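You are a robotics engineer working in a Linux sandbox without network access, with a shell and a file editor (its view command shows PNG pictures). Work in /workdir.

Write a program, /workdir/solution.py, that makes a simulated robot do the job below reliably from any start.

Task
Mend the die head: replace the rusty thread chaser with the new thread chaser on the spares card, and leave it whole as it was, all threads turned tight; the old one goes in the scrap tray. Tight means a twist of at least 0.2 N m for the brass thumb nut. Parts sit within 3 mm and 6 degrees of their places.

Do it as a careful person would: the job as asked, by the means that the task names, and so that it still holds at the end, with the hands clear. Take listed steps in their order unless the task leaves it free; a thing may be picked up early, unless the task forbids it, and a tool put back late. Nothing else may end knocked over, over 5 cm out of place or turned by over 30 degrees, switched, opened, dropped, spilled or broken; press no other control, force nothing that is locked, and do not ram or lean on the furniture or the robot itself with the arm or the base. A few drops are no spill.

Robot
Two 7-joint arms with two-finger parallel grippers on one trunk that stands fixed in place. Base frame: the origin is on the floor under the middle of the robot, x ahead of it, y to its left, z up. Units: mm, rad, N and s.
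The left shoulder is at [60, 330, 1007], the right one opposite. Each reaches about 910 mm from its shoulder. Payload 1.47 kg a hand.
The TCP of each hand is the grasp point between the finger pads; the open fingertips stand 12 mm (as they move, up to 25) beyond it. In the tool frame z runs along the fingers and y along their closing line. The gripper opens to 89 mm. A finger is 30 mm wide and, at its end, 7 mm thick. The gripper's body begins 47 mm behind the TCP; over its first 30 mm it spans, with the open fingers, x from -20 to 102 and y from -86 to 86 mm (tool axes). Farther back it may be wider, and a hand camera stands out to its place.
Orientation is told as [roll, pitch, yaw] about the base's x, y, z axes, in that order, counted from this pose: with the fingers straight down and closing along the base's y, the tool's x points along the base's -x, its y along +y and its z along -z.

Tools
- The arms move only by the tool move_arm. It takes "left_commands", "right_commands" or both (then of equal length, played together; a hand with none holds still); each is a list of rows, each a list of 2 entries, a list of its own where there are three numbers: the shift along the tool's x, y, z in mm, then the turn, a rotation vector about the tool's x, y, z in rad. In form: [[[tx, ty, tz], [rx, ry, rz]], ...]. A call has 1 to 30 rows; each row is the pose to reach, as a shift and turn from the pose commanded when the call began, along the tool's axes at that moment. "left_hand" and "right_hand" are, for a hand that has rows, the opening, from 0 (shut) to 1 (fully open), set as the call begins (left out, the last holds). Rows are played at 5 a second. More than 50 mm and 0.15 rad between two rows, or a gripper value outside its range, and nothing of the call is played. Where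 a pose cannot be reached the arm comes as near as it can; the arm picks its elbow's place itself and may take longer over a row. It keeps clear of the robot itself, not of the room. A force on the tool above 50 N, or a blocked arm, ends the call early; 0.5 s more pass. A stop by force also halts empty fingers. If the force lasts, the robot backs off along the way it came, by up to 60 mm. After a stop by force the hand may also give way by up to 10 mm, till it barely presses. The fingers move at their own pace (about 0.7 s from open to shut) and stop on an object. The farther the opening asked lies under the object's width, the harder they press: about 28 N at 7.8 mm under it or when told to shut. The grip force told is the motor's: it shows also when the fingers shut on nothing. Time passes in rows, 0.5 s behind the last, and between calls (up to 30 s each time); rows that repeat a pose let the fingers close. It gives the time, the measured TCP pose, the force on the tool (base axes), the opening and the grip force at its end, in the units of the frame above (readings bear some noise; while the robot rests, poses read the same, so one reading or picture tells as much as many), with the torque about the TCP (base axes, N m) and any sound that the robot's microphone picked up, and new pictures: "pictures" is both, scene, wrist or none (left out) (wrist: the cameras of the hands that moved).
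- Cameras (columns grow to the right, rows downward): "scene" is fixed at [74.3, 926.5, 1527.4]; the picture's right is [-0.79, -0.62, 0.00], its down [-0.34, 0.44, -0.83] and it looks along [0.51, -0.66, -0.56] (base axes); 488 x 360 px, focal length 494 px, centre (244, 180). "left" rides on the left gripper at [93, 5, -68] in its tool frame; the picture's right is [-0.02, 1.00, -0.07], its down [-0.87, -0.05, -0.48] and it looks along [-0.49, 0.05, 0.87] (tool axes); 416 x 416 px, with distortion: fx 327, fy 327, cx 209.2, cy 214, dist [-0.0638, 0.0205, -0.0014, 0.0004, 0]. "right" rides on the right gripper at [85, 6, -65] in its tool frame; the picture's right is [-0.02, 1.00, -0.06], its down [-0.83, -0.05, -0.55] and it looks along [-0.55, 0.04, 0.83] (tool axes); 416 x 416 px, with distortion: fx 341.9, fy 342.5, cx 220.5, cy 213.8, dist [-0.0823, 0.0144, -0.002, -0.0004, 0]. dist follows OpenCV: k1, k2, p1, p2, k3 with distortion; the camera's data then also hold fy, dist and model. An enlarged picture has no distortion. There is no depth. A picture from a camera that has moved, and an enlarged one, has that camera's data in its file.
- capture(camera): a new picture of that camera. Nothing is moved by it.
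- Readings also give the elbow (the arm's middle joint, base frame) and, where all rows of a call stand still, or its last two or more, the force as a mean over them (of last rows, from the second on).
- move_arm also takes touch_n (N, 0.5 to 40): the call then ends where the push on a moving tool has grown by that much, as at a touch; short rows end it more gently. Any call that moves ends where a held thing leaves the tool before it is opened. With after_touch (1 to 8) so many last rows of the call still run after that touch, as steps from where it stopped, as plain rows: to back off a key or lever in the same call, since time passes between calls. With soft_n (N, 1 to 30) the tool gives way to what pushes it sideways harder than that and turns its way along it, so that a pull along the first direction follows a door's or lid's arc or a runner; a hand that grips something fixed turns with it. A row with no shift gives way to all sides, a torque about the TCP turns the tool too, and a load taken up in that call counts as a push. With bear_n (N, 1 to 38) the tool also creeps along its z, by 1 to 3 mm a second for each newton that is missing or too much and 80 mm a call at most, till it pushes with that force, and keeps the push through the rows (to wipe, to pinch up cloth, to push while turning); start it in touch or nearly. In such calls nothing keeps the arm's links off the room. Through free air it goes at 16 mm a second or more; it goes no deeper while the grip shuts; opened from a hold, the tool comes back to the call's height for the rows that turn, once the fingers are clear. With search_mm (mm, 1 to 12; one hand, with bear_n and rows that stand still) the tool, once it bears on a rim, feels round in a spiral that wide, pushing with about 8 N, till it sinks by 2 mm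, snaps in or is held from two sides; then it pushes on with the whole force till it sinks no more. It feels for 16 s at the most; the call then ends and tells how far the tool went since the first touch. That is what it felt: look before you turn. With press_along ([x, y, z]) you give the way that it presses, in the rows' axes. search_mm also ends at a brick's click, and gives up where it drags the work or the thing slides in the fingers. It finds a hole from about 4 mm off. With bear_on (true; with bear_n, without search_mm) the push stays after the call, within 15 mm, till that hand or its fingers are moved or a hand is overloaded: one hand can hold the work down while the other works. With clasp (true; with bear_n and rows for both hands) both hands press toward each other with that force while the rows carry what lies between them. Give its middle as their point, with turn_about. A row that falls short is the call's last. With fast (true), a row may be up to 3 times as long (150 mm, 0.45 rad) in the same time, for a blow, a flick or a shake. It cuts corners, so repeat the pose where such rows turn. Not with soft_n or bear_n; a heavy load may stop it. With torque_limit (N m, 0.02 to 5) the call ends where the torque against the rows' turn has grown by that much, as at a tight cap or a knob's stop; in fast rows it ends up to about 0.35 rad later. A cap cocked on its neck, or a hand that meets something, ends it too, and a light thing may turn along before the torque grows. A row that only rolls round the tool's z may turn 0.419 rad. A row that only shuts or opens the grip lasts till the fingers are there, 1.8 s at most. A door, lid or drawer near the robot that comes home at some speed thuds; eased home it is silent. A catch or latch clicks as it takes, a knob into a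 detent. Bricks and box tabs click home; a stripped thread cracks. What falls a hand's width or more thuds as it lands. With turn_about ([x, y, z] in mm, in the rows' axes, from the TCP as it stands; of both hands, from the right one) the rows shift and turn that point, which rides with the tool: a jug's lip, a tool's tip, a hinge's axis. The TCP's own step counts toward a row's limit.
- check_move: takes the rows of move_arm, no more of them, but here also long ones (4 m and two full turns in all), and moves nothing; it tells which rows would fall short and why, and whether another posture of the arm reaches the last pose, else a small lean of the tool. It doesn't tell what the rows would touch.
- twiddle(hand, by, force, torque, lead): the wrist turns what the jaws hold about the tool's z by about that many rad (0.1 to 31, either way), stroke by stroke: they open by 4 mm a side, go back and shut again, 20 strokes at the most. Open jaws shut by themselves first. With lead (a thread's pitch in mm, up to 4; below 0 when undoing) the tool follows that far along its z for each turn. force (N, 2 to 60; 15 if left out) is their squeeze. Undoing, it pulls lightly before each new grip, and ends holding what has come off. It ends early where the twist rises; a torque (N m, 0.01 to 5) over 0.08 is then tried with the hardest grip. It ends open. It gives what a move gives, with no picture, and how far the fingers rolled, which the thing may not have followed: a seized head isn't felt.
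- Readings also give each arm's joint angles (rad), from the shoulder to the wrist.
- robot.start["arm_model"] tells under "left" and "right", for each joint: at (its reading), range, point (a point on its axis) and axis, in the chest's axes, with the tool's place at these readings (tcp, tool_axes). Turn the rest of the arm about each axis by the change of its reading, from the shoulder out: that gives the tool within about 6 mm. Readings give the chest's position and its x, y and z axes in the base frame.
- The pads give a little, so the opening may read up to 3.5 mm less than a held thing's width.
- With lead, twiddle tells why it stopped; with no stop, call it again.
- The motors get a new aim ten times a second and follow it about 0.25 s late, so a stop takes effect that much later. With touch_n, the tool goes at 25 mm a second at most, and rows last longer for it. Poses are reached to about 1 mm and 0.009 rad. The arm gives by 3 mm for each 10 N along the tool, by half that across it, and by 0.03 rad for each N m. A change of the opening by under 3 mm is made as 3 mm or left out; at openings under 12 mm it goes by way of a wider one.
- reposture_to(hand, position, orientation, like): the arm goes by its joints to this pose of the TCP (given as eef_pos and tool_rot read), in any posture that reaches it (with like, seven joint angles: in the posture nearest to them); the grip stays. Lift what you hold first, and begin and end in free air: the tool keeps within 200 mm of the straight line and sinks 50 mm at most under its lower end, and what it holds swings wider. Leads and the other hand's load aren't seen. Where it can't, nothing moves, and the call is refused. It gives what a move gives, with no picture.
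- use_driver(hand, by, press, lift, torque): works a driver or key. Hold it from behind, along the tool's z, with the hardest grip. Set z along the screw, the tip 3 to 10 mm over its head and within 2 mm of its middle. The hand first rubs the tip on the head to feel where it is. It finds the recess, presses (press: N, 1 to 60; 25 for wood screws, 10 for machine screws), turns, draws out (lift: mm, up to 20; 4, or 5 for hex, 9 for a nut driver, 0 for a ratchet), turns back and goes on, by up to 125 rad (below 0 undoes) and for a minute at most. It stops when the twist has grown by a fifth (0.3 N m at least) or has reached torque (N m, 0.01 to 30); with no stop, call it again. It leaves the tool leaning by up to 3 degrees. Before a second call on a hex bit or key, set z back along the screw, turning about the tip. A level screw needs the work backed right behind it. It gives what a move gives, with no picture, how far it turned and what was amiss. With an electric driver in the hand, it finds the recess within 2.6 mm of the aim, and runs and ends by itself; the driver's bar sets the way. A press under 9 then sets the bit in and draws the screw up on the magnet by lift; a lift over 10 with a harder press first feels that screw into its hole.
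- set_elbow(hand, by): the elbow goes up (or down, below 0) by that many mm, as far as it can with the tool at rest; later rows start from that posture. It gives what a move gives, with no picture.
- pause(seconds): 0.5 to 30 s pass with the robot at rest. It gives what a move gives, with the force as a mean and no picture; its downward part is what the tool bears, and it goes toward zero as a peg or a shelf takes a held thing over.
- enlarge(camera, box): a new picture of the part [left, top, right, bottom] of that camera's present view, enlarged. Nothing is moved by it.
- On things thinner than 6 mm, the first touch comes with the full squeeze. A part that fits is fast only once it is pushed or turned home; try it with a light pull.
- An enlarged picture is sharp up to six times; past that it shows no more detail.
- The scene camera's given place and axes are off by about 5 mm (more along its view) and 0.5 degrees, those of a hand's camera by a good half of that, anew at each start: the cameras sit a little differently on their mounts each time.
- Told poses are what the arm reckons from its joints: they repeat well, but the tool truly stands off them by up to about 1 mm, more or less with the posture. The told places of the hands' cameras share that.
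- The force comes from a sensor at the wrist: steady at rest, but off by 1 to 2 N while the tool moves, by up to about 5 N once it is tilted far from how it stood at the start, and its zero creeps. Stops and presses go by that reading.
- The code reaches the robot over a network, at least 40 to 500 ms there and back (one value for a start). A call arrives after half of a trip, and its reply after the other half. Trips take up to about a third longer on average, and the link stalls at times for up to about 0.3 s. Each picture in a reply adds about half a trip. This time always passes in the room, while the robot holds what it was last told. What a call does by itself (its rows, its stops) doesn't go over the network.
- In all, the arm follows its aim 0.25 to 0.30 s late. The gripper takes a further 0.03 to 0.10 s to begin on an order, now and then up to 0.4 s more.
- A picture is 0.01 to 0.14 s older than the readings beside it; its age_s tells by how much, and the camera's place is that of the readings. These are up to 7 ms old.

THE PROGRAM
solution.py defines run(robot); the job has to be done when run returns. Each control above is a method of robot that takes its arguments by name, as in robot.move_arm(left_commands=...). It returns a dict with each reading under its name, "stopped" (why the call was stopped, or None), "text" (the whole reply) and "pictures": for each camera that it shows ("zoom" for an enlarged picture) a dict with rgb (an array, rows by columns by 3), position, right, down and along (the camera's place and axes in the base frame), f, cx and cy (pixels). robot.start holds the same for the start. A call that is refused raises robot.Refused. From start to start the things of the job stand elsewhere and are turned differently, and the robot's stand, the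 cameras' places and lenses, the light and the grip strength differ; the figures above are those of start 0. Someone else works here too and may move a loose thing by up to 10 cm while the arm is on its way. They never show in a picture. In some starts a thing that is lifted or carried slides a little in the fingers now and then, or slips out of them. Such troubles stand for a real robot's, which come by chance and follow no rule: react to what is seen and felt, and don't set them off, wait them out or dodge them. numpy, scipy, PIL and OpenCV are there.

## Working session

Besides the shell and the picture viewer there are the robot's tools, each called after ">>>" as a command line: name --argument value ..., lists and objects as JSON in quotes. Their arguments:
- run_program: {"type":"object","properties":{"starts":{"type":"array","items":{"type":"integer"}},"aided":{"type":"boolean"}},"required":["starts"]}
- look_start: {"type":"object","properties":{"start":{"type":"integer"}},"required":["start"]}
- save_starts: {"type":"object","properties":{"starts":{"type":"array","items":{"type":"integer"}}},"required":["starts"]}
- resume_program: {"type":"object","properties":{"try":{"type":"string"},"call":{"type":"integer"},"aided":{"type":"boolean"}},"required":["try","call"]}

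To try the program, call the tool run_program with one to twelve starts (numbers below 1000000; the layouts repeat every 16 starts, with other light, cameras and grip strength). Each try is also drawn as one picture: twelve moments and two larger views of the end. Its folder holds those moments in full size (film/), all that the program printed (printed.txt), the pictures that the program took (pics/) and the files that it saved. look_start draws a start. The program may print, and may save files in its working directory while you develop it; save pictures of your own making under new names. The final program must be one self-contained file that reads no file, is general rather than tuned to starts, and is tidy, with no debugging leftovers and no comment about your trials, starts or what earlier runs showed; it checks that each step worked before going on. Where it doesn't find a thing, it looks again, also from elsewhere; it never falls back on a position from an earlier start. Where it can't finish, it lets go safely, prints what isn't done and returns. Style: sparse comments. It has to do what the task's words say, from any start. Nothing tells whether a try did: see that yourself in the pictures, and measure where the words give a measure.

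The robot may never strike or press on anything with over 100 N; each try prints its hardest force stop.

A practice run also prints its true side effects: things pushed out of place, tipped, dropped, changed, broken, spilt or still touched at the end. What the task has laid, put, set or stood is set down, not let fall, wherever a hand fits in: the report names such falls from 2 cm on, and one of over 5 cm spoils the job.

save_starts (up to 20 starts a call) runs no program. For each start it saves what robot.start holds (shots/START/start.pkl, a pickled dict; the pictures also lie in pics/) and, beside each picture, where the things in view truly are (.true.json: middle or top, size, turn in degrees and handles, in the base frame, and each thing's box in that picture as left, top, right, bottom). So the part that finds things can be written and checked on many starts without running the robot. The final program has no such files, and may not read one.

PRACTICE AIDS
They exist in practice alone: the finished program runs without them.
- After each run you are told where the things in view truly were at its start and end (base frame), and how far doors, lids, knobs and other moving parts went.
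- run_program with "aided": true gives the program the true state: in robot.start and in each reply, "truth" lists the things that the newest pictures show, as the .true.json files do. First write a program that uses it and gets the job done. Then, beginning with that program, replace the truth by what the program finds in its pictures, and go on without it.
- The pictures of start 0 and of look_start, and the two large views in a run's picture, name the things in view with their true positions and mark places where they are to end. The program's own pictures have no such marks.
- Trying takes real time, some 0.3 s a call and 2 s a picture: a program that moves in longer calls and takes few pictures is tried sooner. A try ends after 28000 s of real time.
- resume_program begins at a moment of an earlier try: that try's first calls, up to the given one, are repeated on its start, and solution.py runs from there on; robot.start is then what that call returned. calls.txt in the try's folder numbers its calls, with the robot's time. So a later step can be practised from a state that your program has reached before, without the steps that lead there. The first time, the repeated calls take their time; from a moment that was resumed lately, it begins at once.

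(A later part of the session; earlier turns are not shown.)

```bash
cd /workdir/dev && cat p4_scene.py; grep -n "def find_leaflet" -A32 ../runs/024_start9/solution.py
```

```text
# ---------------------------------------------------------------- the bench and what is on it

def doubt(xy, z, yaw=0.0, tilt=0.0, scale=0.0):
    return np.array([xy, xy, z, tilt, tilt, yaw, scale])


def peaks(values, grid, apart):
    """The places of the highest values, no two of them closer than `apart`."""
    values = np.array(values, float)
    while np.isfinite(values.max()):
        spot = grid.points[np.unravel_index(values.argmax(), values.shape)]
        values[length(grid.points - spot) < apart] = -np.inf
        yield spot


class Scene:
    """What is known of the bench and of the things on it."""

    def __init__(self):
        self.body, self.cover, self.nuts = make_body(), make_cover(), [make_nut(), make_nut()]
        self.chasers = [make_chaser("thread chaser") for _ in range(4)]
        self.spare = make_chaser("new thread chaser")
        self.parts = [self.cover, *self.nuts, *self.chasers, self.spare]
        self.mounted = self.parts[:-1]
        self.rusty = self.tray = self.card = self.leaflet = self.inland = None
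        self.grid = Grid((700, 0), (250, 560), 2)
        self.bare = np.zeros(self.grid.points.shape[:2], bool)

    @property
    def ground(self):
        return USUAL_BENCH_HEIGHT if self.body.pose is None else self.body.position[2]

    def bench_points(self):
        """Points that lie on the bare bench top, or mostly so while it is not yet mapped."""
        if self.bare.any():
            return level(self.grid.points[::3, ::3][self.bare[::3, ::3]], self.ground)
        return Grid((640, 0 if self.body.pose is None else self.body.position[1]), (85, 250), 6).at(self.ground)

    def others(self, *left_out):
        """The things whose places are known, but for these and their twins."""
        things = [thing for thing in (self.body, *self.parts, self.tray, self.card, self.leaflet) if thing and thing.pose is not None]
        return [thing for thing in things if not any(other and other.solids is thing.solids for other in left_out)]

    def nominal_seat(self, part):
        if part is self.cover:
            return pose((0, 0, COVER_SEAT))
        if part in self.nuts:
            return upright(0, 0, NUT_SEAT, np.pi * self.nuts.index(part)) @ pose((STUD_OFFSET, 0, 0))
        return upright(0, 0, POCKET_FLOOR, np.pi / 4 + np.pi / 2 * self.chasers.index(part)) @ pose((POCKET_OFFSET, 0, 0))

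    def seat(self, part):
        seat = self.nominal_seat(part)
        return pose(self.body.world(seat[:3, 3]), self.body.axes @ seat[:3, :3])

    def is_seated(self, part, raised=0.0):
        if part not in (self.cover, *self.nuts, *self.chasers):
            return False
        off = inverse(self.seat(part)) @ part.pose
        turned = tilt_of(off) if part in self.nuts else length(rotvec(off[:3, :3]))
        return length(off[:2, 3]) < 2.5 and -2.5 < off[2, 3] < 1.8 + raised and turned < 0.1

    def note(self, part):
        """Counts the part as mounted if it was seen in its seat or, for a nut, anywhere on its stud."""
        self.mounted = [other for other in self.mounted if other is not part] + [part] * bool(self.is_seated(part, 9 * (part in self.nuts)))

    def is_aside(self, part):
        """Whether the part stands upright on the bench, clear of the die head."""
        return tilt_of(part.pose) < 0.2 and part.heights.min() < self.ground + 8 and self.body.gap(part.world(part.corners)).min() > 0

    def is_scrapped(self, part):
        return bool(self.tray) and np.all(abs(self.tray.local(part.middle)) < self.tray.size / [2, 2, 1] - [8, 8, 2])

    def head(self):
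        """The die head with what shows of the mounted parts, as one thing."""
        solids, marks = list(self.body.solids), list(self.body.marks)
        for part in self.mounted:
            if part not in self.chasers or self.cover not in self.mounted:
                seat = self.nominal_seat(part)
                solids += [Prism(apply(seat, level(solid.outline, 0))[:, :2], solid.low + seat[2, 3], solid.high + seat[2, 3])
                           for solid in part.solids]
                marks += [apply(seat, mark) for mark in part.marks]
        head = Thing("die head", solids, marks, self.body.pose)
        head.scale = self.body.scale
        return head

    def set_head(self, head):
        self.body.pose = head.pose
        for thing in [self.body, *self.parts]:
            thing.scale = head.scale
        for part in self.mounted:
            part.pose = self.seat(part)

    def move_head(self, place):
        for part in self.mounted:
            part.pose = place @ inverse(self.body.pose) @ part.pose
        self.body.pose = place

    def clearance(self, T, opening, *left_out):
        """The least gap between the hand at T and the bench or the things on it."""
        points, back = apply(T, hand_points(opening)), inverse(T)
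        gaps = [points[:, 2].min() - self.ground]
        for thing in self.others(*left_out):
            if thing.heights.max() > self.ground + gaps[0] - 15:
                near = points[length(points - thing.middle) < length(thing.size) / 2 + 15]
                rims = apply(back @ thing.pose, thing.rims * thing.scale)[:, None]
                gaps += [thing.gap(near).min()] if len(near) else []
                gaps += [np.maximum(PALM_BOXES[:, 0] - rims, rims - PALM_BOXES[:, 1]).max(-1).min()]
        return min(gaps)

    def relief(self, *left_out):
        """For each cell of the map, the height of the tallest thing on or close by it."""
        relief = np.full(self.bare.shape, self.ground + 6)
        solids = [thing.world(solid.corners) for thing in self.others(self.leaflet, *left_out) for solid in thing.solids]
        for corners in sorted(solids, key=lambda corners: corners[:, 2].max()):
            relief[self.grid.hull(corners)] = max(corners[:, 2].max(), self.ground + 6)
        return ndimage.maximum_filter(relief, 9)

    def room(self, part):
        """For each cell of the map, how far the nearest other thing or edge is."""
        room = self.grid.depth(self.bare)
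        for thing in self.others(part, self.leaflet):
            room = np.minimum(room, self.grid.depth(~self.grid.hull(thing.world(thing.corners))) - (18 if thing is self.spare else 5))
        return room

    def free_spots(self, part, margin=18):
        """Places on the bare bench for the part, the best first: with this margin all round, close by and away from the edges."""
        room, points = self.room(part), self.grid.points
        if part is not self.cover and self.cover in self.mounted:
            for spot in self.free_spots(self.cover)[:1]:
                room = np.where(length(points - spot[:2]) < COVER_RADIUS + part.radius + 22, 0, room)
        way = length(points - part.position[:2]) + length(points - self.body.position[:2])
        merit = np.minimum(room, part.radius + margin) + 0.4 * np.minimum(self.inland, 80) - 0.045 * way
        merit -= 0.08 * np.maximum(points[..., 0] - 630, 0)
        merit[(room < part.radius * part.scale - 3) | (length(points - self.body.position[:2]) > 330)] = -np.inf
        return [np.r_[spot, self.ground] for spot in islice(peaks(merit, self.grid, 35), 7)]

    # ---- what the pictures tell

    def find_head(self, views):
        grid, known = Grid((680, 0), (200, 380), 2), self.body.pose is not None
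        blue = disc_mean(colour_map(views, "blue", grid, self.ground + 55), grid, 44)
        spots, half, rises, yaws = islice(peaks(blue, grid, 60), 5), 30, np.arange(-36, 37, 3), np.arange(0, np.pi, 0.08)
        if known:
            spots, half, rises, yaws = [self.body.position], 120, [0], heading(self.body.pose) + np.arange(-0.72, 0.73, 0.08)
        heads = []
        for spot in spots:
            head = self.head()
            places = Grid(spot, half, 2).stacked(self.ground + head.centre[2] * head.scale + np.array(rises))
            for _, head in sightings(head, views, [turn(z=yaw) for yaw in yaws], places, cell=2)[:1]:
                for reach in (6, 3):
                    fit(views, {head: doubt(8, 0.3, 0.1) if known else doubt(8, 12, 0.1, scale=0.04)}, reach=reach)
                heads.append((support(head, views), head))
            if heads and heads[-1][0] > 0.7:
                break
        proof, head = max(heads, key=lambda item: item[0], default=(0, None))
        if proof > 0.45:
            self.move_head(head.pose) if known else self.set_head(head)
        return proof > 0.45

    def track_head(self, views, pocket=None):
        """Corrects the die head's place; the rim of an empty pocket counts most."""
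        body, screens = self.body.at(self.body.pose), self.others(self.body, self.leaflet)
        if pocket is not None:
            rim = apply(pocket, body.scale * loop(rectangle(-15.05, 15.05, -6.2, 6.2), BODY_TOP - POCKET_FLOOR))
            body.marks = body.marks + [body.local(rim)] * 3
        for reach in (4, 1.2):
            fit(views, {body: doubt(3, 0.7, 0.05)}, screens, reach)
        found = support(body, views, screens) > 0.5
        if found:
            self.move_head(body.pose)
        return found

    def map_bench(self, views):
        bare = blend(views, [view.bare for view in views], self.grid.at(self.ground)) > 0.6
        patches, _ = ndimage.label(ndimage.binary_opening(bare, iterations=2))
        near = patches[np.all(abs(self.grid.points - self.body.position[:2]) < [55, 150], -1)]
        self.bare |= (patches > 0) & (np.bincount(near, minlength=patches.max() + 1)[patches] > 150)
        self.leaflet = self.leaflet or self.find_leaflet()
        self.inland = self.grid.depth(self.grid.hull(np.r_[self.grid.points[self.bare], [self.body.position[:2]]]))
        if self.leaflet:
            self.inland = np.minimum(self.inland, 1.5 * self.leaflet.gap(self.grid.at(self.ground)))
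        self.tray = self.find_flat(views, "red", TRAY_HEIGHT, 65, make_tray)
        self.card = self.find_flat(views, "tan", CARD_THICKNESS, 40, make_card)

    def find_flat(self, views, colour, height, least, make):
        """The oblong thing of this height that makes the largest patch of this colour, if it is at least so wide."""
        maps = [colour_map(views, colour, self.grid, self.ground + z) for z in (1, height)]
        region = np.all([ndimage.binary_fill_holes(ndimage.binary_closing(shares > 0.55, iterations=3)) for shares in maps], 0)
        patches, count = ndimage.label(ndimage.binary_opening(region & (self.inland > 0), iterations=5))
        if not count:
            return None
        cells = self.grid.points[patches == np.bincount(patches[patches > 0]).argmax()]
        centre, (x, y), angle = cv2.minAreaRect(np.float32(cells))
        return make(x / 2, y / 2, upright(*centre, self.ground, np.radians(angle))) if min(x, y) > least else None

    def search(self, part, views, rotations, places):
        return sightings(part, views, rotations, places, self.others(part, self.leaflet), part.colour, self.ground)

    def likely_places(self, part, views):
        """Where on the bench the part may lie, by pictures from high up."""
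        poses = (part.around(np.zeros(3), turn(z=yaw) @ stance) for stance in part.stances for yaw in np.arange(24) * np.pi / 12)
        rotations, scores = [twin.axes for twin in distinct(poses, 1, 0.1)], {}
        for tile in Grid((690, self.body.position[1]), (160, 360), 80).points.reshape(-1, 2):
            places = Grid(tile, 40, 1.4).stacked(self.ground + np.arange(6, 19, 2.5))
            places = places[self.inland[self.grid.index(places)] > 0]
            if len(places) > 500:
                scores.update((twin, score) for score, twin in self.search(part, views, rotations, places)[:1])
        twins = list(islice(distinct(sorted(scores, key=scores.get, reverse=True), 30), 10))
        for twin in twins:
            scores[twin] += max(self.likeliest([twin], views, 0.0)[0], 0.8 * support(twin, views, self.others(part, self.leaflet)))
        return [twin.middle for twin in sorted(twins, key=scores.get, reverse=True)[:5]]

    def proof(self, part, views):
        """How well the pictures bear the part out; zero if too little of it shows, or in the wrong colour."""
        core, shown = part.world(0.7 * part.rims + 0.3 * part.centre), []
        for view in views:
            coloured, seen = view.read(np.float32(view.looks(part.colour)), core)
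            shown.append(coloured[seen & ~np.any([thing.hides(core, view.eye) for thing in self.others(part)], 0)])
        if sum(len(points) > 0.45 * len(core) for points in shown) < min(2, len(views) - 1) or not any(map(len, shown)):
            return 0.0
        if np.concatenate(shown).mean() < 0.25 or part.heights.min() < self.ground - 3.5:
            return 0.0
        return support(part, views, self.others(part, self.leaflet))

    def likeliest(self, twins, views, tilt):
        """Fits each guess of a part to the pictures; gives the best, as (proof, twin)."""
        for twin in twins:
            for reach in (4, 2) if tilt else (2.5,):
                fit(views, {twin: doubt(4, 4, 0.15, tilt)}, self.others(twin, self.leaflet), reach)
        return max(((self.proof(twin, views), twin) for twin in twins), key=lambda item: item[0], default=(0.0, None))

    def recognise(self, part, guess, views):
        """Fixes the part's pose from a guess that may be wrong by one of its likenesses."""
        proof, twin = self.likeliest([guess] + [part.at(guess.pose @ likeness) for likeness in part.likenesses], views, 0.1)
        if proof < 0.62:
            return False
        if part in self.nuts:
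            twin = twin.around(twin.middle, turn(z=np.arctan2(twin.axes[1, 2], twin.axes[0, 2])) @ turn(y=tilt_of(twin.pose)))
        if part is self.cover and twin.axes[:, 0] @ part.axes[:, 0] < 0:
            twin = twin.around(twin.middle, twin.axes @ turn(z=np.pi))
        if length(twin.askew) * part.radius < 2:
            _, twin = self.likeliest([twin.around(twin.middle, turn(*twin.askew) @ twin.axes)], views, 0.0)
        part.pose = twin.pose
        return True

    def discover(self, part, views, near):
        """Finds the part in close pictures of a place, however it lies there."""
        rotations, relief, guesses = list(tumbled(part)), self.relief(part), []

        def scan(centre, half, heights, rotations):
            places = Grid(centre, half, 1.5).stacked(heights[heights > self.ground + 4])
            places = places[places[:, 2] < np.maximum(relief[self.grid.index(places)] + part.radius, places[0, 2] + 1)]
            return [twin for _, twin in self.search(part, views, rotations, places)]

        for rough in islice(distinct(scan(near, 45, self.ground + np.arange(5.5, 85, 1.8), rotations[::5]), 20), 3):
            found = scan(rough.middle, 13, rough.middle[2] + np.arange(-15, 16, 1.5), rotations)
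            resting = (twin for twin in found if length(twin.askew) < 0.14)
            twins = dict.fromkeys([*islice(distinct(resting, 5, 0.3), 4), *islice(distinct(found, 5, 0.4), 7)])
            guesses.append(self.likeliest(twins, views, 0.2))
            if guesses[-1][0] > 0.72:
                break
        proof, twin = max(guesses, key=lambda guess: guess[0], default=(0, None))
        return proof > 0.4 and self.recognise(part, twin, views)

    def track(self, part, views):
        """Corrects the part's place by a few millimetres, if the newest picture shows it there."""
        twin = part.at(part.pose)
        for reach in (4, 1.5):
            fit(views, {twin: doubt(3, 0.4, 0.08)}, self.others(part, self.leaflet), reach)
        found = support(twin, views[-1:], self.others(part, self.leaflet)) > 0.55
        if found:
            part.pose = twin.pose
        return found
976:    def find_leaflet(self):
977-        """The longest straight border of the bare bench behind the die head is the leaflet's foot."""
978-        along, best = np.arange(-400, 400, 2.0), (40, None)
979-        for angle, distance in product(np.radians(np.arange(-25, 25.1, 0.7)), np.arange(56, 300, 2.0)):
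980-            foot = upright(*self.body.position, angle) @ pose((distance, 0, 0))
981-            before, behind = (self.bare[self.grid.index(foot[:3, 3] + x * foot[:3, 0] + np.outer(along, foot[:3, 1]))] for x in (-3, 4))
982-            if np.sum(before & ~behind) > best[0]:
983-                best = np.sum(before & ~behind), (foot, before, behind)
984-        if not best[1]:
985-            return None
986-        foot, before, behind = best[1]
987-        runs, _ = ndimage.label(ndimage.binary_closing(~behind, iterations=4))
988-        span = along[runs == np.bincount(runs[before & (runs > 0)]).argmax()]
989-        board = Prism(rectangle(-1, 200, span[0] - 4, span[-1] + 4), -20, 320)
990-        return Thing("leaflet", [board], place=foot @ pose(rotation=turn(y=0.55)))
991-
992-    def find_flat(self, views, colour, height, least, make):
993-        """The oblong thing that makes the largest patch of this colour, if it is at least so wide."""
994-        region = ndimage.binary_closing(colour_map(views, colour, self.grid, self.ground + height) > 0.4, iterations=3)
995-        patches, count = ndimage.label(ndimage.binary_opening(ndimage.binary_fill_holes(region) & ~self.bare, iterations=5))
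996-        if not count:
997-            return None
998-        cells = self.grid.points[patches == np.bincount(patches[patches > 0]).argmax()]
999-        centre, (x, y), angle = cv2.minAreaRect(np.float32(cells))
1000-        return make(x / 2, y / 2, upright(*centre, self.ground, np.radians(angle))) if min(x, y) > least else None
1001-
1002-    def search(self, part, views, rotations, places):
1003-        return sightings(part, views, rotations, places, self.others(part, self.leaflet), part.colour, self.ground)
1004-
1005-    def likely_places(self, part, views):
1006-        """Where on the bench the part may lie, by pictures from high up."""
1007-        poses = (part.around(np.zeros(3), turn(z=yaw) @ stance) for stance in part.stances for yaw in np.arange(24) * np.pi / 12)
1008-        rotations, scores = [twin.axes for twin in distinct(poses, 1, 0.1)], {}
```

```bash
cd /workdir/dev && cat p5_hands.py
```

```text
# ---------------------------------------------------------------- moving and looking

class Mover:
    """Brings one arm at a time over the bench, and finds things with its camera."""

    def __init__(self, robot):
        self.robot, self.scene = robot, Scene()
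        self.arms = [Arm(robot, "left"), Arm(robot, "right")]
        self.held = self.in_hand = None
        self.variety, self.chance = 0.0, np.random.default_rng(0)  # so that a second try differs from the first

    def above(self, T):
        return shifted(T, UP * max(self.scene.ground + TRAVEL_HEIGHT - T[2, 3], 0))

    def behind(self, T):
        """A pose at travelling height from which the camera sees what lies at T."""
        return self.above(T @ pose((0, 0, -60)))

    def strain(self, arm, T, opening, *touched, most=np.inf):
        """How awkward it is to work at this pose; infinite if it cannot be done, or not with less than `most`."""
        tilt, yaw = arm.split(T)
        spare = min(arm.spare_reach(T), arm.spare_reach(self.above(T)))
        strain = 4 * length(tilt) + 0.25 * abs(arm.sign * yaw - 0.4) + 1.5 * np.exp(-spare / 40) + 0.3 * (arm is not self.arm)
        gap = self.scene.clearance(T, opening, self.held, *touched) if spare > 0 and strain < most else 0
        return strain + np.exp(-gap / 4) + self.variety * self.chance.random() if gap > 0.5 else np.inf

    def move(self, path, opening=None, **options):
        stop = self.arm.follow(path, opening, **options)
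        self.check_hold()
        if stop:
            raise Trouble(f"the {self.arm.side} arm was stopped on its way ({stop})")
        if path and apart(self.arm.pose, path[-1], 6, 0.08) > 1:
            raise Trouble(f"the {self.arm.side} arm fell short")

    def check_hold(self):
        if self.held:
            self.held.pose = self.arm.pose @ self.in_hand
            if self.arm.opening < 6:
                part, self.held = self.held, None
                raise Trouble(f"the {part.name} slipped out of the fingers")

    def skim(self, path):
        """Sets each pose of a path just so high that the hand and its load clear what stands on the bench."""
        scene, part = self.scene, self.held
        load = np.concatenate([part.corners * part.scale * [k, k, 1] for k in (1, 0.75, 0.5, 0.25)])
        points = np.r_[hand_points(self.arm.opening), apply(self.in_hand, load)]
        relief = np.maximum(scene.relief(part), scene.ground + 18) + 12
        clouds = [apply(T, points) for T in path]
        heights = np.array([T[2, 3] + (relief[scene.grid.index(cloud)] - cloud[:, 2]).max() for T, cloud in zip(path, clouds)])
        steps = abs(np.subtract.outer(np.arange(len(path)), np.arange(len(path))))
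        heights = (heights - 16 * np.maximum(steps - 1, 0)).max(1)
        return [shifted(T, UP * (height - T[2, 3])) for T, height in zip(path, heights)]

    def travel(self, arm, T, opening=None):
        """Up, then across to T, by a detour toward the robot if the straight way is not free. A load is kept low."""
        if arm is not self.arm:
            self.retire()
            self.arm = arm
        if arm.at_rest:  # straight ahead first: close to the shoulder, a turn of the hand may flip the arm's posture
            self.move(arm.line(arm.aim, shifted(arm.rest, [150, 0, 0])))
        start = self.above(arm.aim)
        for back in (0, 30, 60, 100, 160, 0):
            corners = [start, *(shifted(P, [-back, 0, 0.3 * back]) for P in (start, T) if back), T]
            path = [start] + [P for a, b in zip(corners, corners[1:]) for P in arm.line(a, b, 14 if self.held else 45)]
            path = self.skim(path) if self.held else path
            if all(self.scene.clearance(P, arm.opening, self.held) > 0 and arm.spare_reach(P, rolled=False) > -3 for P in path[1:-1]):
                break
        if abs(path[0][2, 3] - arm.aim[2, 3]) > 1:
            self.move(arm.line(arm.aim, path[0], 16))
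        arm.lift_elbow()
        self.move(path[1:] + path[-1:], opening)

    def retire(self):
        if not self.arm.at_rest:
            try:
                self.travel(self.arm, self.arm.rest)
            except Trouble:
                if self.arm.pose[2, 3] < self.scene.ground + TRAVEL_HEIGHT - 10:
                    raise
            self.arm.unwind()

    def look(self, at=None, half=0.0):
        """A picture of the whole view, or of what lies within `half` mm of a point."""
        arm, lens = self.arm, self.arm.lens
        size = np.array(lens["rgb"].shape[1::-1])
        box = np.r_[0, 0, size]
        if at is not None:
            p = apply(inverse(arm.pose @ arm.bracket), at)
            reach = min(lens["f"] * half / p[2], size.min() / 2)
            centre = np.clip(lens["f"] * p[:2] / p[2] + [lens["cx"], lens["cy"]], reach, size - reach)
            box = np.r_[centre - reach, centre + reach]
        picture = self.robot.enlarge(camera=arm.side, box=[int(round(value)) for value in box])["pictures"]["zoom"]
        return View(picture, arm, self.scene.bench_points(), self.held and self.held.at(arm.pose @ self.in_hand))

    def face(self, at, back, swing, arms, opening):
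        """Aims a camera at a point that lies `back` mm beyond the TCP, with the wrist swung outward by about `swing`."""
        options = []
        for arm, extra, lean in product(arms, (0, 0.4, -0.4, -0.8), np.arange(0, 0.8, 0.1)):
            bearing = np.arctan2(*(at - arm.shoulder)[1::-1])
            axes = turn(lean * np.sin(bearing), -lean * np.cos(bearing)) @ hand_axes(bearing + arm.sign * (swing + extra))
            T = pose(at - axes @ [88 - 0.5 * (back + 67), 0, back], axes)
            options.append((self.strain(arm, T, FULL_OPENING) + abs(extra), arm, T))
        strain, arm, T = min(options, key=lambda option: option[0])
        if np.isfinite(strain):
            self.travel(arm, T, opening)
        return np.isfinite(strain)

    def look_round(self, at, back, half, swings=(0.0, 1.1, 2.2), openings=(80, 80, 80)):
        """Pictures of a place from several sides."""
        views = []
        for swing, opening in zip(swings, openings):
            if self.face(at, back, swing, [self.arm] if views else self.arms, opening):
                views.append(self.look(at, half))
        return views

    def look_at_head(self, **options):
        views = self.look_round(self.scene.body.world([0, 0, 48]), 90, **options)
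        if not views:
            raise Trouble("no camera can be brought to the die head")
        return views

    def sweep(self, places, openings=(80, 14, 50)):
        """Pictures from high over the bench's front edge, at these values of y."""
        views = []
        for arm in sorted(self.arms, key=lambda arm: arm is not self.arm):
            for y, opening in zip(sorted(places, key=lambda y: -arm.sign * y)[:len(places) // 2], openings):
                self.travel(arm, pose((570 if arm.sign * y > -20 else 520, y, 995), hand_axes(0.0)), opening)
                views.append(self.look())
        return views

    def calibrate(self, views):
        for arm, reach in product(self.arms, (8, 2)):
            fit([view for view in views if view.arm is arm], {}, reach=reach, calibrate=True)

    def survey(self):
        views = self.sweep(np.clip(self.scene.body.position[1], -140, 140) + np.array([-270, -160, -55, 55, 160, 270]))
        self.scene.map_bench(views)
        return views

    def find_head(self):
        for places in ((-170, -50, 50, 170), (-330, -220, -110, 110, 220, 330)):
            views = self.sweep(places)
            self.calibrate(views)
            if self.scene.find_head(views):
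                return
        raise Missing("the die head was not found")

    def measure_head(self):
        """Close pictures from three sides give the head's scale, the bench's height and the nuts' heights."""
        scene, head = self.scene, self.scene.head()
        views = self.look_at_head(half=150, openings=(80, 55, 30))
        for reach in (5, 1.5):
            fit(views, {head: doubt(4, 5, 0.05, scale=0.03)}, reach=reach, calibrate=True)
        if support(head, views) < 0.55:
            raise Trouble("the die head does not look as expected")
        scene.set_head(head)
        fit(views, {scene.cover: doubt(1, 0.2), **dict.fromkeys(scene.nuts, doubt(0.5, 2))}, [scene.body], reach=2)

    def check_head(self):
        """Close pictures of the die head, which is looked for anew if it has been moved."""
        for _ in range(2):
            views = self.look_at_head(half=80, swings=(0.2, 1.5))
            if self.scene.track_head(views):
                return views
            self.find_head()
        raise Trouble("the die head cannot be made out")

    def spot(self, part, place, swings):
        """Whether close pictures show the part near this place; if it lies off their middle, new ones are taken."""
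        scene, before = self.scene, part.pose
        for _ in range(3):
            at = np.r_[place[:2], (scene.relief(part)[scene.grid.index(place)] + scene.ground) / 2 + 10]
            views = self.look_round(at, 125, part.radius + 48, swings)
            if len(views) < 2 or not scene.discover(part, views, at):
                break
            if length(part.middle[:2] - at[:2]) < 30:
                return True
            place = part.middle
        part.pose = before
        return False

    def locate(self, part, overview=None):
        """Looks closely where the part was last, then wherever on the bench it seems to be, then on the die head."""
        scene = self.scene

        def places(overview):
            if part.pose is not None:
                yield part.middle
            yield from scene.likely_places(part, overview or self.survey())
            if part.pose is not None:
                yield scene.body.position

        for swings, overview in (((0.0, 1.1, 2.2), overview), ((2.6, 1.6, 0.5), None)):
            if any(self.spot(part, place, swings) for place in places(overview)):
                return scene.note(part)
        raise Missing(f"the {part.name} was not found")


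# ---------------------------------------------------------------- handling

class Plan(NamedTuple):
    arm: Arm
    grasp: Grasp
    goal: np.ndarray


class Handler(Mover):
    """Picks parts up and sets them down."""

    def __init__(self, robot):
        super().__init__(robot)
        self.grasp = None
        self.in_vain = []  # tool poses at which a grasp has failed

    def picks(self, part, grasps, arms=None):
        """The grasps that can be made where the part lies, as (strain, arm, grasp)."""
        for grasp in grasps:
            T = part.pose @ grasp.tool
            risk = 8 * np.exp(-grasp.hold / 2) + sum(2 / (1 + apart(T, tried, 8, 0.25) ** 2) for tried in self.in_vain)
            for arm in arms or self.arms:
                strain = self.strain(arm, T, grasp.opening, part)
                if np.isfinite(strain):
                    yield strain + risk, arm, grasp

    def plan(self, part, picks, goals, suits=bool):
        """The easiest way to take the part to one of the poses that `goals` gives for a stance, or None."""
        least, best, suited = np.inf, None, {}
        for picking, arm, grasp in sorted(picks, key=lambda option: option[0]):
            if picking + 0.5 > least:
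                break
            options = [(picking + self.strain(arm, goal @ grasp.tool, grasp.opening, part, most=least - picking), goal) for goal in goals(grasp.stance)]
            for strain, goal in sorted(options, key=lambda option: option[0]):
                key = goal[:3, 2:].round(2).tobytes() if part.is_round else goal.tobytes()
                if strain < least and key not in suited:
                    suited[key] = suits(part.at(goal))
                if strain < least and suited[key]:
                    least, best = strain, Plan(arm, grasp, goal)
        return best

    def way_out(self, part, T):
        """The shift along the pads that takes the fingers at T up and clear of the part."""
        along = UP - T[2, 1] * T[:3, 1]
        return along / along[2] * (part.heights.max() - apply(T, finger_points(self.grasp.opening))[:, 2].min() + 8)

    def reach_for(self, part, arm, grasp):
        """Brings the open fingers round the part, looking twice on the way down."""
        self.travel(arm, self.behind(part.pose @ grasp.tool), grasp.opening + 12)
        self.grasp, views = grasp, [self.look(part.middle, part.radius + 25)]
        if not self.scene.track(part, views):
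            raise Trouble(f"the {part.name} is not where it was")
        out = self.way_out(part, part.pose @ grasp.tool)
        near = shifted(part.pose @ grasp.tool, out)
        self.move(arm.line(arm.aim, self.above(near)) + arm.line(self.above(near), near, 15) + [near], grasp.opening)
        views.append(self.look(part.middle, part.radius + 15))
        if not self.scene.track(part, views):
            raise Trouble(f"the {part.name} is no longer under the hand")
        if arm.settle(shifted(part.pose @ grasp.tool, out), 1.0) or arm.settle(part.pose @ grasp.tool, 0.8):
            raise Trouble(f"the fingers met something beside the {part.name}")

    def shut_on(self, part):
        self.arm.grip(0)
        if abs(self.arm.opening - self.grasp.width) > 3.5:
            raise Trouble(f"the fingers missed the {part.name}")

    def take(self, part):
        """Notes how the gripped part sits in the hand; the jaws have centred and squared it."""
        view, tool = self.look(part.middle, part.radius + 12), self.grasp.tool
        off = (inverse(view.tool) @ part.pose @ tool)[:3, 3] * [1, 0, 1]
        part.pose = view.tool @ pose(off) @ inverse(tool)
        spread = np.array([1.2, 0, 0.3, 0, 0, 0.04 * (part is self.scene.cover), 0])
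        fit([view], {part: spread}, self.scene.others(part, self.scene.leaflet), reach=2, frame=view.tool[:3, :3])
        self.held, self.in_hand = part, inverse(view.tool) @ part.pose
        if part in self.scene.mounted:
            self.scene.mounted.remove(part)

    def pick(self, part, plan):
        arm = plan.arm
        self.in_vain.append(part.pose @ plan.grasp.tool)
        self.reach_for(part, arm, plan.grasp)
        self.shut_on(part)
        self.take(part)
        self.move(arm.line(arm.aim, shifted(arm.aim, 18 * UP), 4), touch_n=25)
        self.in_vain.pop()

    def check_slide(self):
        """Looks at the held part and notes how it now sits, should it have slid."""
        part = self.held
        view = self.look(part.middle, part.radius + 14)
        part.pose = view.tool @ self.in_hand
        spread = np.array([1.5, 0, 3, 0, 0.06, 0.02 * (part is self.scene.cover), 0])
        twins = [part.at(shifted(part.pose, -way * UP)) for way in (0, 3, 6)]
        for twin in twins:
            fit([view], {twin: spread}, reach=3, frame=view.tool[:3, :3])
        proofs = [support(part, [view]) + 0.05] + [support(twin, [view]) for twin in twins]
        if max(proofs) < 0.45:
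            raise Trouble(f"the {part.name} does not sit in the fingers as it should")
        part.pose = [part, *twins][np.argmax(proofs)].pose
        self.in_hand = inverse(view.tool) @ part.pose

    def carry(self, goal):
        """Takes the held part to above the goal."""
        self.travel(self.arm, self.above(goal @ inverse(self.in_hand)))

    def release(self, part):
        arm = self.arm
        arm.grip(self.grasp.opening)
        self.held = None
        self.move(arm.line(arm.aim, shifted(arm.aim, self.way_out(part, arm.aim)), 5), touch_n=15)

    def set_down(self, goal, tolerance=3.5):
        """Lowers the held part to the goal and lets go if it comes to rest at that height."""
        arm, part, T = self.arm, self.held, goal @ inverse(self.in_hand)
        self.move(arm.line(arm.aim, shifted(T, 28 * UP), 12))
        touched = arm.touch_down(28)
        self.check_hold()
        if not touched or abs(arm.pose[2, 3] - T[2, 3]) > tolerance:
            return False
        part.pose = pose(part.position, goal[:3, :3])
        self.release(part)
        return True

    def check_standing(self, part):
        """Looks whether the part has stayed as it was set down; if not, it is found anew."""
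        self.travel(self.arm, self.behind(self.arm.aim), self.grasp.opening + 12)
        if not self.scene.track(part, [self.look(part.middle, part.radius + 25)]):
            self.locate(part)

    def park(self):
        """Sets the held part down on a free spot of the bench."""
        arm, part, tolerance = self.arm, self.held, 3.5

        def effort(goal):
            T = goal @ inverse(self.in_hand)
            return self.strain(arm, shifted(T, 2 * UP), self.grasp.opening) + 0.4 * length(rotvec((inverse(arm.aim) @ T)[:3, :3]))

        for spot in self.scene.free_spots(part):
            goal = min(part.placements(spot, self.grasp.stance), key=effort)
            if np.isfinite(effort(goal)):
                self.carry(goal)
                try:
                    self.check_slide()
                except Trouble:
                    tolerance += 10
                if self.set_down(goal, tolerance):
                    return self.check_standing(part)
                tolerance += 4
        raise Trouble(f"there is no place to put the {part.name} down")

    def ways_up(self, part, spots, route, least_hold, gain):
        """Plans that take the part to one of these spots, at least `gain` nearer to upright; the most upright first."""
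        def suits(twin):
            return bool(route(twin)) or any(self.ways_up(twin, [np.r_[twin.middle[:2], self.scene.ground]], bool, 2, 0.1))

        for stance in part.stances:
            if tilt_of(stance) < tilt_of(part.stance) - gain:
                grasps = [grasp for grasp in part.grasps(stance) if grasp.hold > least_hold]
                picks = list(self.picks(part, grasps))
                yield from filter(None, (self.plan(part, picks, partial(part.placements, spot), suits) for spot in spots))

    def restand(self, part, route):
        """Moves the part to a free spot, as near to upright as one grasp allows, and so that it can go on from there."""
        spots = self.scene.free_spots(part) + self.scene.free_spots(part, 70)
        plan = next(chain.from_iterable(self.ways_up(part, spots, route, hold, -0.1) for hold in (2, 0)), None)
        if not plan:
            self.drag(part)
            return self.locate(part)
        self.pick(part, plan)
        self.carry(plan.goal)
        self.check_slide()
        if not self.set_down(plan.goal):
            raise Trouble(f"something is in the way of the {part.name}")
        self.check_standing(part)

    def drag(self, part):
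        """Sets the shut fingertips on a part that cannot be gripped where it lies, and draws it into the open."""
        scene, top = self.scene, np.r_[part.world(part.pinches[0].point)[:2], part.heights.max()]
        others, rims = scene.others(part), part.world(part.rims)

        def room(way):
            gaps = [min(thing.gap(rims + share * way).min() for thing in others) for share in (0.2, 1)]
            return min(*gaps, scene.inland[scene.grid.index(top + way)] - 25) + 0.2 * gaps[1]

        poses = [pose(top - axes[:, 2] * tip_reach(0), axes) for axes in starmap(hand_axes, product(YAWS, LEANS))]
        options = [(self.strain(arm, T, 0, part), arm, T) for arm, T in product(self.arms, poses)]
        strain, arm, T = min(options, key=lambda option: option[0])
        if not np.isfinite(strain):
            raise Trouble(f"neither hand can get at the {part.name}")
        self.travel(arm, self.above(T), 0)
        self.move(arm.line(arm.aim, shifted(T, 14 * UP), 15))
        if arm.touch_down(14):
            arm.shift(max(level(circle(25), 0), key=room), 2.5, bear_n=5)
        self.move(arm.line(arm.aim, shifted(arm.aim, 20 * UP), 5))

    def fetch(self, part, route):
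        """Picks the part up by the plan that `route` gives for it; as long as there is none, it is stood elsewhere."""
        for _ in range(6):
            plan = route(part)
            if plan:
                self.pick(part, plan)
                return plan.goal
            self.restand(part, route)
            self.retire()
        raise Trouble(f"no grasp takes the {part.name} to its place")

    def offer(self, part, rim):
        """Lines the held part up over its seat, its foot just above the height `rim`; gives the way down to the seat."""
        scene, arm = self.scene, self.arm
        self.carry(scene.seat(part))
        views, depth = [], rim * part.scale - (scene.seat(part)[2, 3] - scene.ground)
        for gap in (10, 4):
            views.append(self.look())
            self.check_slide()
            if not scene.track_head(views, scene.seat(part) if part in scene.chasers else None):
                raise Trouble("the die head is not where it was")
            T = shifted(scene.seat(part) @ inverse(self.in_hand), (depth + gap) * UP)
            self.move(arm.line(arm.aim, T, 8) + [T])
        stop = arm.settle(T)
        self.check_hold()
        if stop:
            raise Trouble(f"the {part.name} met something above its seat")
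        return depth + gap
```

```bash
cd /workdir/dev && cat p6_job.py; cat debug.py drops.py ed.py ov.sh
```

```text
# ---------------------------------------------------------------- the job

class Repair(Handler):

    def attempt(self, step, part=None):
        """Runs a step until it works; after a mishap the hand is freed and the part is found anew."""
        for mishaps in range(9):
            self.variety = 0.3 * mishaps
            try:
                if mishaps:
                    self.free_hand()
                self.retire()
                if mishaps and part:
                    self.check_head()
                    self.locate(part)
                return step(part) if part else step()
            except Missing:
                raise
            except (Trouble, self.robot.Refused) as trouble:
                print(f"mishap: {trouble}")
        raise Trouble("too many mishaps")

    def free_hand(self):
        arm = self.arm
        arm.play(STILL * 3)
        arm.aim = arm.pose
        self.check_hold()
        if self.held:
            self.park()
        elif arm.reading("grip_force") > 5 and arm.opening > 2:
            arm.grip(arm.opening + 6)

    def plan_strokes(self, nut):
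        """The arm, its lean and the widest range of yaw through which it can turn the nut on its stud."""
        seat, best = upright(*self.scene.seat(nut)[:3, 3]), (-np.inf,)
        for arm, lean in product(self.arms, (0, 0.1, 0.2, 0.3)):
            yaws = arm.sign * np.arange(-1.0, 3.2, 0.1)
            strains = np.array([self.strain(arm, seat @ grasp.tool, grasp.opening, nut) for grasp in (nut.grasp(yaw, lean) for yaw in yaws)])
            runs, count = ndimage.label(np.isfinite(strains))
            handy = any(self.picks(nut, nut.usual_grasps([lean]), [arm]))
            for run in range(1, count + 1):
                chosen = np.flatnonzero(runs == run)[:29]
                merit = 2 * np.log(len(chosen)) + 1.5 * handy - strains[chosen].mean()
                if len(chosen) > 6 and merit > best[0]:
                    best = merit, arm, lean, *sorted(yaws[chosen[[0, -1]]])
        if len(best) == 1:
            raise Trouble("neither hand can turn the thumb nut")
        return best[1:]

    def rolls(self, nut, by, lead=0.0, step=0.4):
        """The tool's path for a turn about the nut's axis that rises by `lead` mm a turn."""
        start, axis = self.arm.aim, nut.position
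        upright_tool = length(start[:2, 2]) < 0.03
        angles = np.linspace(0, by, int(np.ceil(abs(by) / min(step, 0.4 if upright_tool else 0.14))) + 1)
        if upright_tool:
            path = [start @ pose(rotation=turn(z=-angle)) for angle in angles]
        else:
            path = [upright(*axis, angle) @ shifted(start, -axis) for angle in angles]
        return [shifted(T, UP * lead * angle / (2 * np.pi)) for T, angle in zip(path, angles)]

    def is_free(self, nut):
        """Pulls lightly at the gripped nut, and goes back."""
        arm, start = self.arm, self.arm.aim
        height = arm.pose[2, 3]
        arm.shift(3 * UP, 1.5)
        free = arm.pose[2, 3] - height > 2.0
        arm.go(start, 1.5)
        return free

    def regrip(self, nut, yaw, lean):
        """Lets go of the nut and comes round to this yaw; the side force that ends shows where the nut's axis is."""
        arm = self.arm
        force = arm.reading("force")
        arm.grip(self.grasp.opening)
        force = (force - arm.reading("force")) * [1, 1, 0]
        nut.pose = shifted(nut.pose, np.clip(0.06 * force, -0.6, 0.6))
        self.grasp = nut.grasp(yaw, lean)
        T = nut.pose @ self.grasp.tool
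        self.move(self.rolls(nut, yaw - arm.split(arm.aim)[1]) + [T, T])
        self.shut_on(nut)

    def unscrew(self, nut):
        arm, lean, first, last = self.plan_strokes(nut)
        nut.pose = upright(*nut.position)
        self.reach_for(nut, arm, nut.grasp(first, lean))
        self.shut_on(nut)
        for _ in range(int(12 * 2 * np.pi / (last - first))):
            self.move(self.rolls(nut, last - first, PITCH))
            nut.pose = shifted(nut.pose, UP * PITCH * (last - first) / (2 * np.pi))
            if self.scene.body.local(nut.position)[2] > STUD_TOP - 3.5 and self.is_free(nut):
                start = arm.aim
                if not arm.shift(8 * UP, 2, touch_n=8):
                    nut.pose = upright(*nut.position + 8 * UP, last - first)
                    return self.take(nut)
                arm.go(start, 2)
            self.regrip(nut, first, lean)
        raise Trouble("the thumb nut does not come off")

    def remove(self, part):
        """Takes a nut or the cover off and stands it on the bench."""
        scene = self.scene
        if part in scene.nuts and part in scene.mounted:
            self.unscrew(part)
            self.park()
        for _ in range(6):
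            if scene.is_aside(part):
                return
            self.retire()
            self.restand(part, scene.is_aside)
        raise Trouble(f"the {part.name} does not come to stand")

    def find_rusty(self):
        scene, views = self.scene, self.check_head()
        fit(views, dict.fromkeys(scene.chasers, doubt(0.5, 0.2, 0.02)), [scene.body], reach=1.5)
        warmth = []
        for chaser in scene.chasers:
            top = chaser.world(Grid((0, 0), (10, 3), 1).at(CHASER_HEIGHT))
            warmth.append(np.median(blend(views, [view.tint[..., 0] - view.tint[..., 1] for view in views], top)))
        if max(warmth) < sorted(warmth)[-2] + 0.2:
            raise Trouble("none of the thread chasers looks rusty")
        rusty = scene.rusty = scene.chasers[np.argmax(warmth)]
        rusty.name, rusty.colour = "rusty thread chaser", "rust"

    def scrap(self, rusty):
        scene = self.scene
        if not scene.tray:
            self.survey()
        if not scene.tray:
            raise Trouble("the scrap tray was not found")
        if scene.is_scrapped(rusty):
            return
        floor = scene.tray.world([0, 0, TRAY_FLOOR])
        goal = self.fetch(rusty, lambda twin: self.plan(twin, self.picks(twin, twin.grasps(twin.stance)), partial(twin.placements, floor)))
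        self.carry(goal)
        view = self.look()
        red, seen = view.read(np.float32(view.looks("red")), floor + Grid((0, 0), 22, 2).at(0))
        if red[seen].sum() < 0.8 * max(seen.sum(), 1):
            scene.tray = None
            raise Trouble("the scrap tray is not where it was")
        self.check_slide()
        if not self.set_down(goal, 7):
            raise Trouble("the rusty thread chaser did not reach the tray's floor")

    def check_seated(self, part):
        scene, views = self.scene, self.check_head()
        if not scene.recognise(part, part.at(part.pose), views) or not scene.is_seated(part):
            raise Trouble(f"the {part.name} does not sit right")

    def insert(self, part):
        """Puts the new chaser into its pocket, or the cover over the studs."""
        scene = self.scene
        if part in scene.mounted:
            return
        self.fetch(part, lambda twin: self.plan(twin, self.picks(twin, twin.usual_grasps()), lambda stance: [scene.seat(part)]))
        arm = self.arm
        for _ in range(3):
            depth = self.offer(part, STUD_TOP if part is scene.cover else BODY_TOP)
            bottom = arm.aim[2, 3] - depth
            for push in (4, 9):
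                if arm.pose[2, 3] > bottom + 2:
                    arm.follow([shifted(arm.aim, -way * UP) for way in np.arange(1, arm.aim[2, 3] - bottom + 4)], touch_n=push)
                    self.check_hold()
            if arm.pose[2, 3] > bottom + depth - 6.5:
                found = arm.play(STILL * 5, bear_n=8, search_mm=2.5)
                self.check_hold()
                if not found:
                    arm.shift(20 * UP, 4)
                    arm.aim = arm.pose
            if arm.pose[2, 3] < bottom + 3:
                part.pose = scene.seat(part)
                scene.note(part)
                self.release(part)
                return self.check_seated(part)
        raise Trouble(f"the {part.name} does not go home")

    def fit_nut(self, nut):
        scene = self.scene
        if nut in scene.mounted and not scene.is_seated(nut):
            self.remove(nut)
        arm, lean, last, first = self.plan_strokes(nut)
        if nut in scene.mounted:
            nut.pose = upright(*nut.position)
            self.reach_for(nut, arm, nut.grasp(first, lean))
        else:
            self.fetch(nut, lambda twin: self.plan(twin, self.picks(twin, twin.usual_grasps([lean]), [arm]),
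                                                   partial(twin.placements, scene.seat(nut)[:3, 3])))
            self.in_hand = self.in_hand @ upright(0, 0, 0, arm.split(scene.seat(nut) @ inverse(self.in_hand))[1] - first)
            self.offer(nut, STUD_TOP)
            touched = arm.touch_down(4)
            self.check_hold()
            if not touched:
                raise Trouble("the thumb nut missed its stud")
            nut.pose, self.held = upright(*scene.seat(nut)[:2, 3], nut.position[2]), None
            scene.mounted.append(nut)
            arm.shift(-1.5 * UP)
            self.run_down(nut, lean, first, last)
        self.tighten(nut, lean, first, last)
        self.check_seated(nut)

    def run_down(self, nut, lean, first, last):
        arm, lowest, caught = self.arm, self.scene.seat(nut)[2, 3], False
        for stroke in range(int(11 * 2 * np.pi / (first - last))):
            lead = PITCH * (nut.position[2] > lowest + 0.3)
            if arm.follow(self.rolls(nut, last - first, lead), torque_limit=0.15):
                return
            nut.pose = shifted(nut.pose, UP * lead * (last - first) / (2 * np.pi))
            caught = caught or not self.is_free(nut)
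            if not caught and stroke * (first - last) > 12:
                break
            self.regrip(nut, first, lean)
        raise Trouble("the thumb nut does not run down its thread")

    def tighten(self, nut, lean, first, last):
        """Turns the seated nut on in small steps until the twist is well over what is asked."""
        arm, twist = self.arm, 0.0
        for _ in range(3):
            self.regrip(nut, first, lean)
            zero, twists = arm.reading("moment")[2], []
            for _ in range(min(int((first - last) / 0.08), 16)):
                self.move(self.rolls(nut, -0.08, step=0.04))
                twists.append(arm.reading("moment")[2] - zero)
                if twists[-1] > 1.6 * TIGHT:
                    break
            twist = max(twists)
            if twist > 1.2 * TIGHT:
                break
        self.release(nut)
        if twist < 1.2 * TIGHT:
            raise Trouble("the thumb nut does not come tight")

    def take_stock(self):
        """Finds the die head, the tray and the new chaser."""
        self.scene = Scene()
        self.find_head()
        views = self.survey()
        self.calibrate(views)
        self.measure_head()
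        self.locate(self.scene.spare, views)

    def mend(self):
        """Does the job, and yields after each of its stages."""
        for arm in self.arms:
            arm.unwind()
        self.attempt(self.take_stock)
        scene = self.scene
        for part in (*scene.nuts, scene.cover):
            self.attempt(self.remove, part)
        yield
        self.attempt(self.find_rusty)
        self.attempt(self.scrap, scene.rusty)
        yield
        scene.chasers[scene.chasers.index(scene.rusty)] = scene.spare
        for step, part in zip((self.insert, self.insert, self.fit_nut, self.fit_nut), (scene.spare, scene.cover, *scene.nuts)):
            self.attempt(step, part)
            yield

    def stand_down(self):
        """Puts down what is still held, at worst right where it is, and takes the hand away."""
        try:
            self.free_hand()
        except (Trouble, self.robot.Refused):
            if self.held:
                self.arm.touch_down(self.held.heights.min() - self.scene.ground)
                self.release(self.held)
        self.retire()


def run(robot):
    repair = Repair(robot)
    to_do = ["open the die head", "scrap the rusty thread chaser", "put in the new thread chaser", "put the cover back",
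             "screw on the first thumb nut", "screw on the second thumb nut"]
    try:
        for _ in repair.mend():
            del to_do[0]
        print("done: the die head is mended")
    except (Trouble, robot.Refused) as trouble:
        print(f"stopped, as {trouble}; not done: {', '.join(to_do)}")
    try:
        repair.stand_down()
    except (Trouble, robot.Refused) as trouble:
        print(f"the hand is not clear: {trouble}")


# ================= development logging =================
import pickle as _pk, time as _t, traceback as _tb
_log = open("log.txt", "w"); _depth = [0]; _views = []; _job = [None]
np.set_printoptions(precision=2, suppress=True, linewidth=220)
def _say(*a): print("  " * _depth[0], *a, file=_log, flush=True)
def _s(x):
    if isinstance(x, Thing): return x.name + ("" if x.pose is None else f"@{_s(x.pose)}")
    if isinstance(x, Arm): return x.side
    if isinstance(x, Grasp): return f"G{_s(x.tool)}w{x.width:.1f}h{x.hold:.1f}"
    if isinstance(x, View): return f"v{x.n}"
    if isinstance(x, np.ndarray) and x.shape == (4, 4):
        return f"[{x[0,3]:.1f} {x[1,3]:.1f} {x[2,3]:.1f} y{np.degrees(heading(x if x[2,2]>0 else -x)):.1f} t{np.degrees(tilt_of(x)):.1f}]"
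    if isinstance(x, (list, tuple)): return "(" + ",".join(_s(i) for i in x[:5]) + ")" if len(x) < 7 else f"({len(x)})"
    if isinstance(x, dict): return _s(list(x))
    if isinstance(x, (float, np.floating)): return f"{x:.2f}"
    return "" if callable(x) else str(x)[:60]
def _wrap(cls, name):
    f = getattr(cls, name)
    def g(self, *a, **k):
        _say(">", name, *map(_s, a)); _depth[0] += 1; t0 = _t.process_time()
        try: r = f(self, *a, **k)
        except Exception as e:
            _say("!!", name, repr(e)[:200]); raise
        finally: _depth[0] -= 1
        if r is not None or _t.process_time() - t0 > 2: _say("<", name, _s(r), f"cpu {_t.process_time()-t0:.1f}")
        return r
    setattr(cls, name, g)
for _c in (Mover, Handler, Repair):
    for _n, _f in list(vars(_c).items()):
        if type(_f).__name__ == "function" and _n not in "__init__ above behind skim way_out picks can_right plan face mend strain move look rolls travel check_hold shut_on regrip is_free".split(): _wrap(_c, _n)
for _n in "discover recognise likely_places track_head".split(): _wrap(Scene, _n)
_play = Arm.play
def _p(self, rows, opening=None, **o):
    r = _play(self, rows, opening, **o)
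    _say(f"{self.reply['time_s']:.0f}", self.side[0], len(rows), _s(self.pose), "e", (self.pose - self.aim)[:3, 3].round(1), "F", self.reading("force"), "M", self.reading("moment")[2], "w", self.opening, "j", self.reading("joint angles")[:3].round(1), o or "", (r or "")[11:75], "SHORT" * ("out of reach" in self.reply["text"]),
         *[f"{k}={str(v)[:80]}" for k, v in self.reply.items() if "sound" in k or "hear" in k])
    if "out of reach" in self.reply["text"] or "search_mm" in o: _say([l for l in self.reply["text"].split("\n") if not l.startswith(("left_", "right_", "chest", "time"))], self.reading("joint angles"))
    return r
Arm.play = _p
_look = Mover.look
def _l(self, *a, **k):
    v = _look(self, *a, **k); v.n = len(_views); _job[0] = self
    sc = self.scene
    _views.append(dict(rgb=cv2.imencode(".png", v.rgb.astype(np.uint8))[1], told=v.told, f=v.f, centre=v.centre, side=v.arm.side, bracket=v.arm.bracket, mount=v.arm.mount, w=v.arm.opening, bench=v.bench[0, 0],
                       poses=[t.pose for t in [sc.body] + sc.parts], flat=[t and (t.name, t.size, t.corners, t.pose) for t in (sc.tray, sc.card, sc.leaflet)], colours=[t.colour for t in sc.parts], scale=sc.body.scale, held=sc.parts.index(self.held) if self.held else None, in_hand=getattr(self, "in_hand", None)))
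    _say("look", v.n); return v
Mover.look = _l
_support = support
def support(thing, views, screens=()):
    r = _support(thing, views, screens); _say("support", _s(thing), f"s{thing.scale:.3f}", _s(views), f"{r:.2f}"); return r
_run = run
def run(robot):
    try: _run(robot)
    except Exception: print(_tb.format_exc()[-1500:])
    _pk.dump(_views, open("views.pkl", "wb"))
    j = _job[0]
    if j and j.scene.bare is not None: cv2.imwrite("bare.png", j.scene.bare[::-1, ::-1].astype(np.uint8) * 255)
    _say("cpu", _t.process_time())


# ================= recovery exercise: the hand lets go on purpose =================
_DROP = {"thumb nut": 0.45, "cover": 0.3, "rusty thread chaser": 0.45, "new thread chaser": 0.7}
_rng = []; _move = Mover.move; _carry = Handler.carry; _armed = [False]
def _c(self, goal):
    if not _rng: _rng.append(np.random.default_rng(int(abs(self.scene.body.position).sum() * 1000)))
    _armed[0] = self.variety == 0 and _rng[0].random() < _DROP[self.held.name]
    try: return _carry(self, goal)
    finally: _armed[0] = False
def _m(self, path, opening=None, **o):
    if _armed[0] and self.held and len(path) > 4 and length(path[0][:2, 3] - path[-1][:2, 3]) > 20:
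        k = int(_rng[0].integers(len(path) - 2)); arm = self.arm; _armed[0] = False
        arm.follow(path[:k + 1]); arm.follow(path[k + 1:k + 3], arm.opening + 14)
        at = (arm.pose @ self.in_hand)[:3, 3] - self.scene.body.position
        print("EXERCISE drop", self.held.name, at.round()); _say("!! EXERCISE", self.held.name, at.round()); arm.grip(0); self.check_hold()
    return _move(self, path, opening, **o)
Handler.carry = _c; Mover.move = _m
def sub(f,a,b,n=1):
    p='/workdir/dev/'+f; s=open(p).read(); assert s.count(a)>=1,(f,a); assert n!=1 or s.count(a)==1,(f,a,s.count(a)); open(p,'w').write(s.replace(a,b))
def between(f,a,b,new):
    p='/workdir/dev/'+f; s=open(p).read(); i=s.index(a); j=s.index(b,i+1) if b else len(s); open(p,'w').write(s[:i]+new+s[j:])
#!/bin/bash
# overview of a run's log from a pattern on
grep -n -E '(> (attempt|pick|spot|survey|set_down|remove|insert|scrap|fit_nut)|!! (EX|reach_for|check_st|check_sl|check_se|carry|offer|shut|unscrew|run_down|tighten|set_down|release|restand|pick)|< likely)' /workdir/runs/$1/log.txt | sed -E 's/: +/: /; s/thread chaser/ch/g; s/thumb //g; s/Trouble//' | cut -c1-${2:-170}
```

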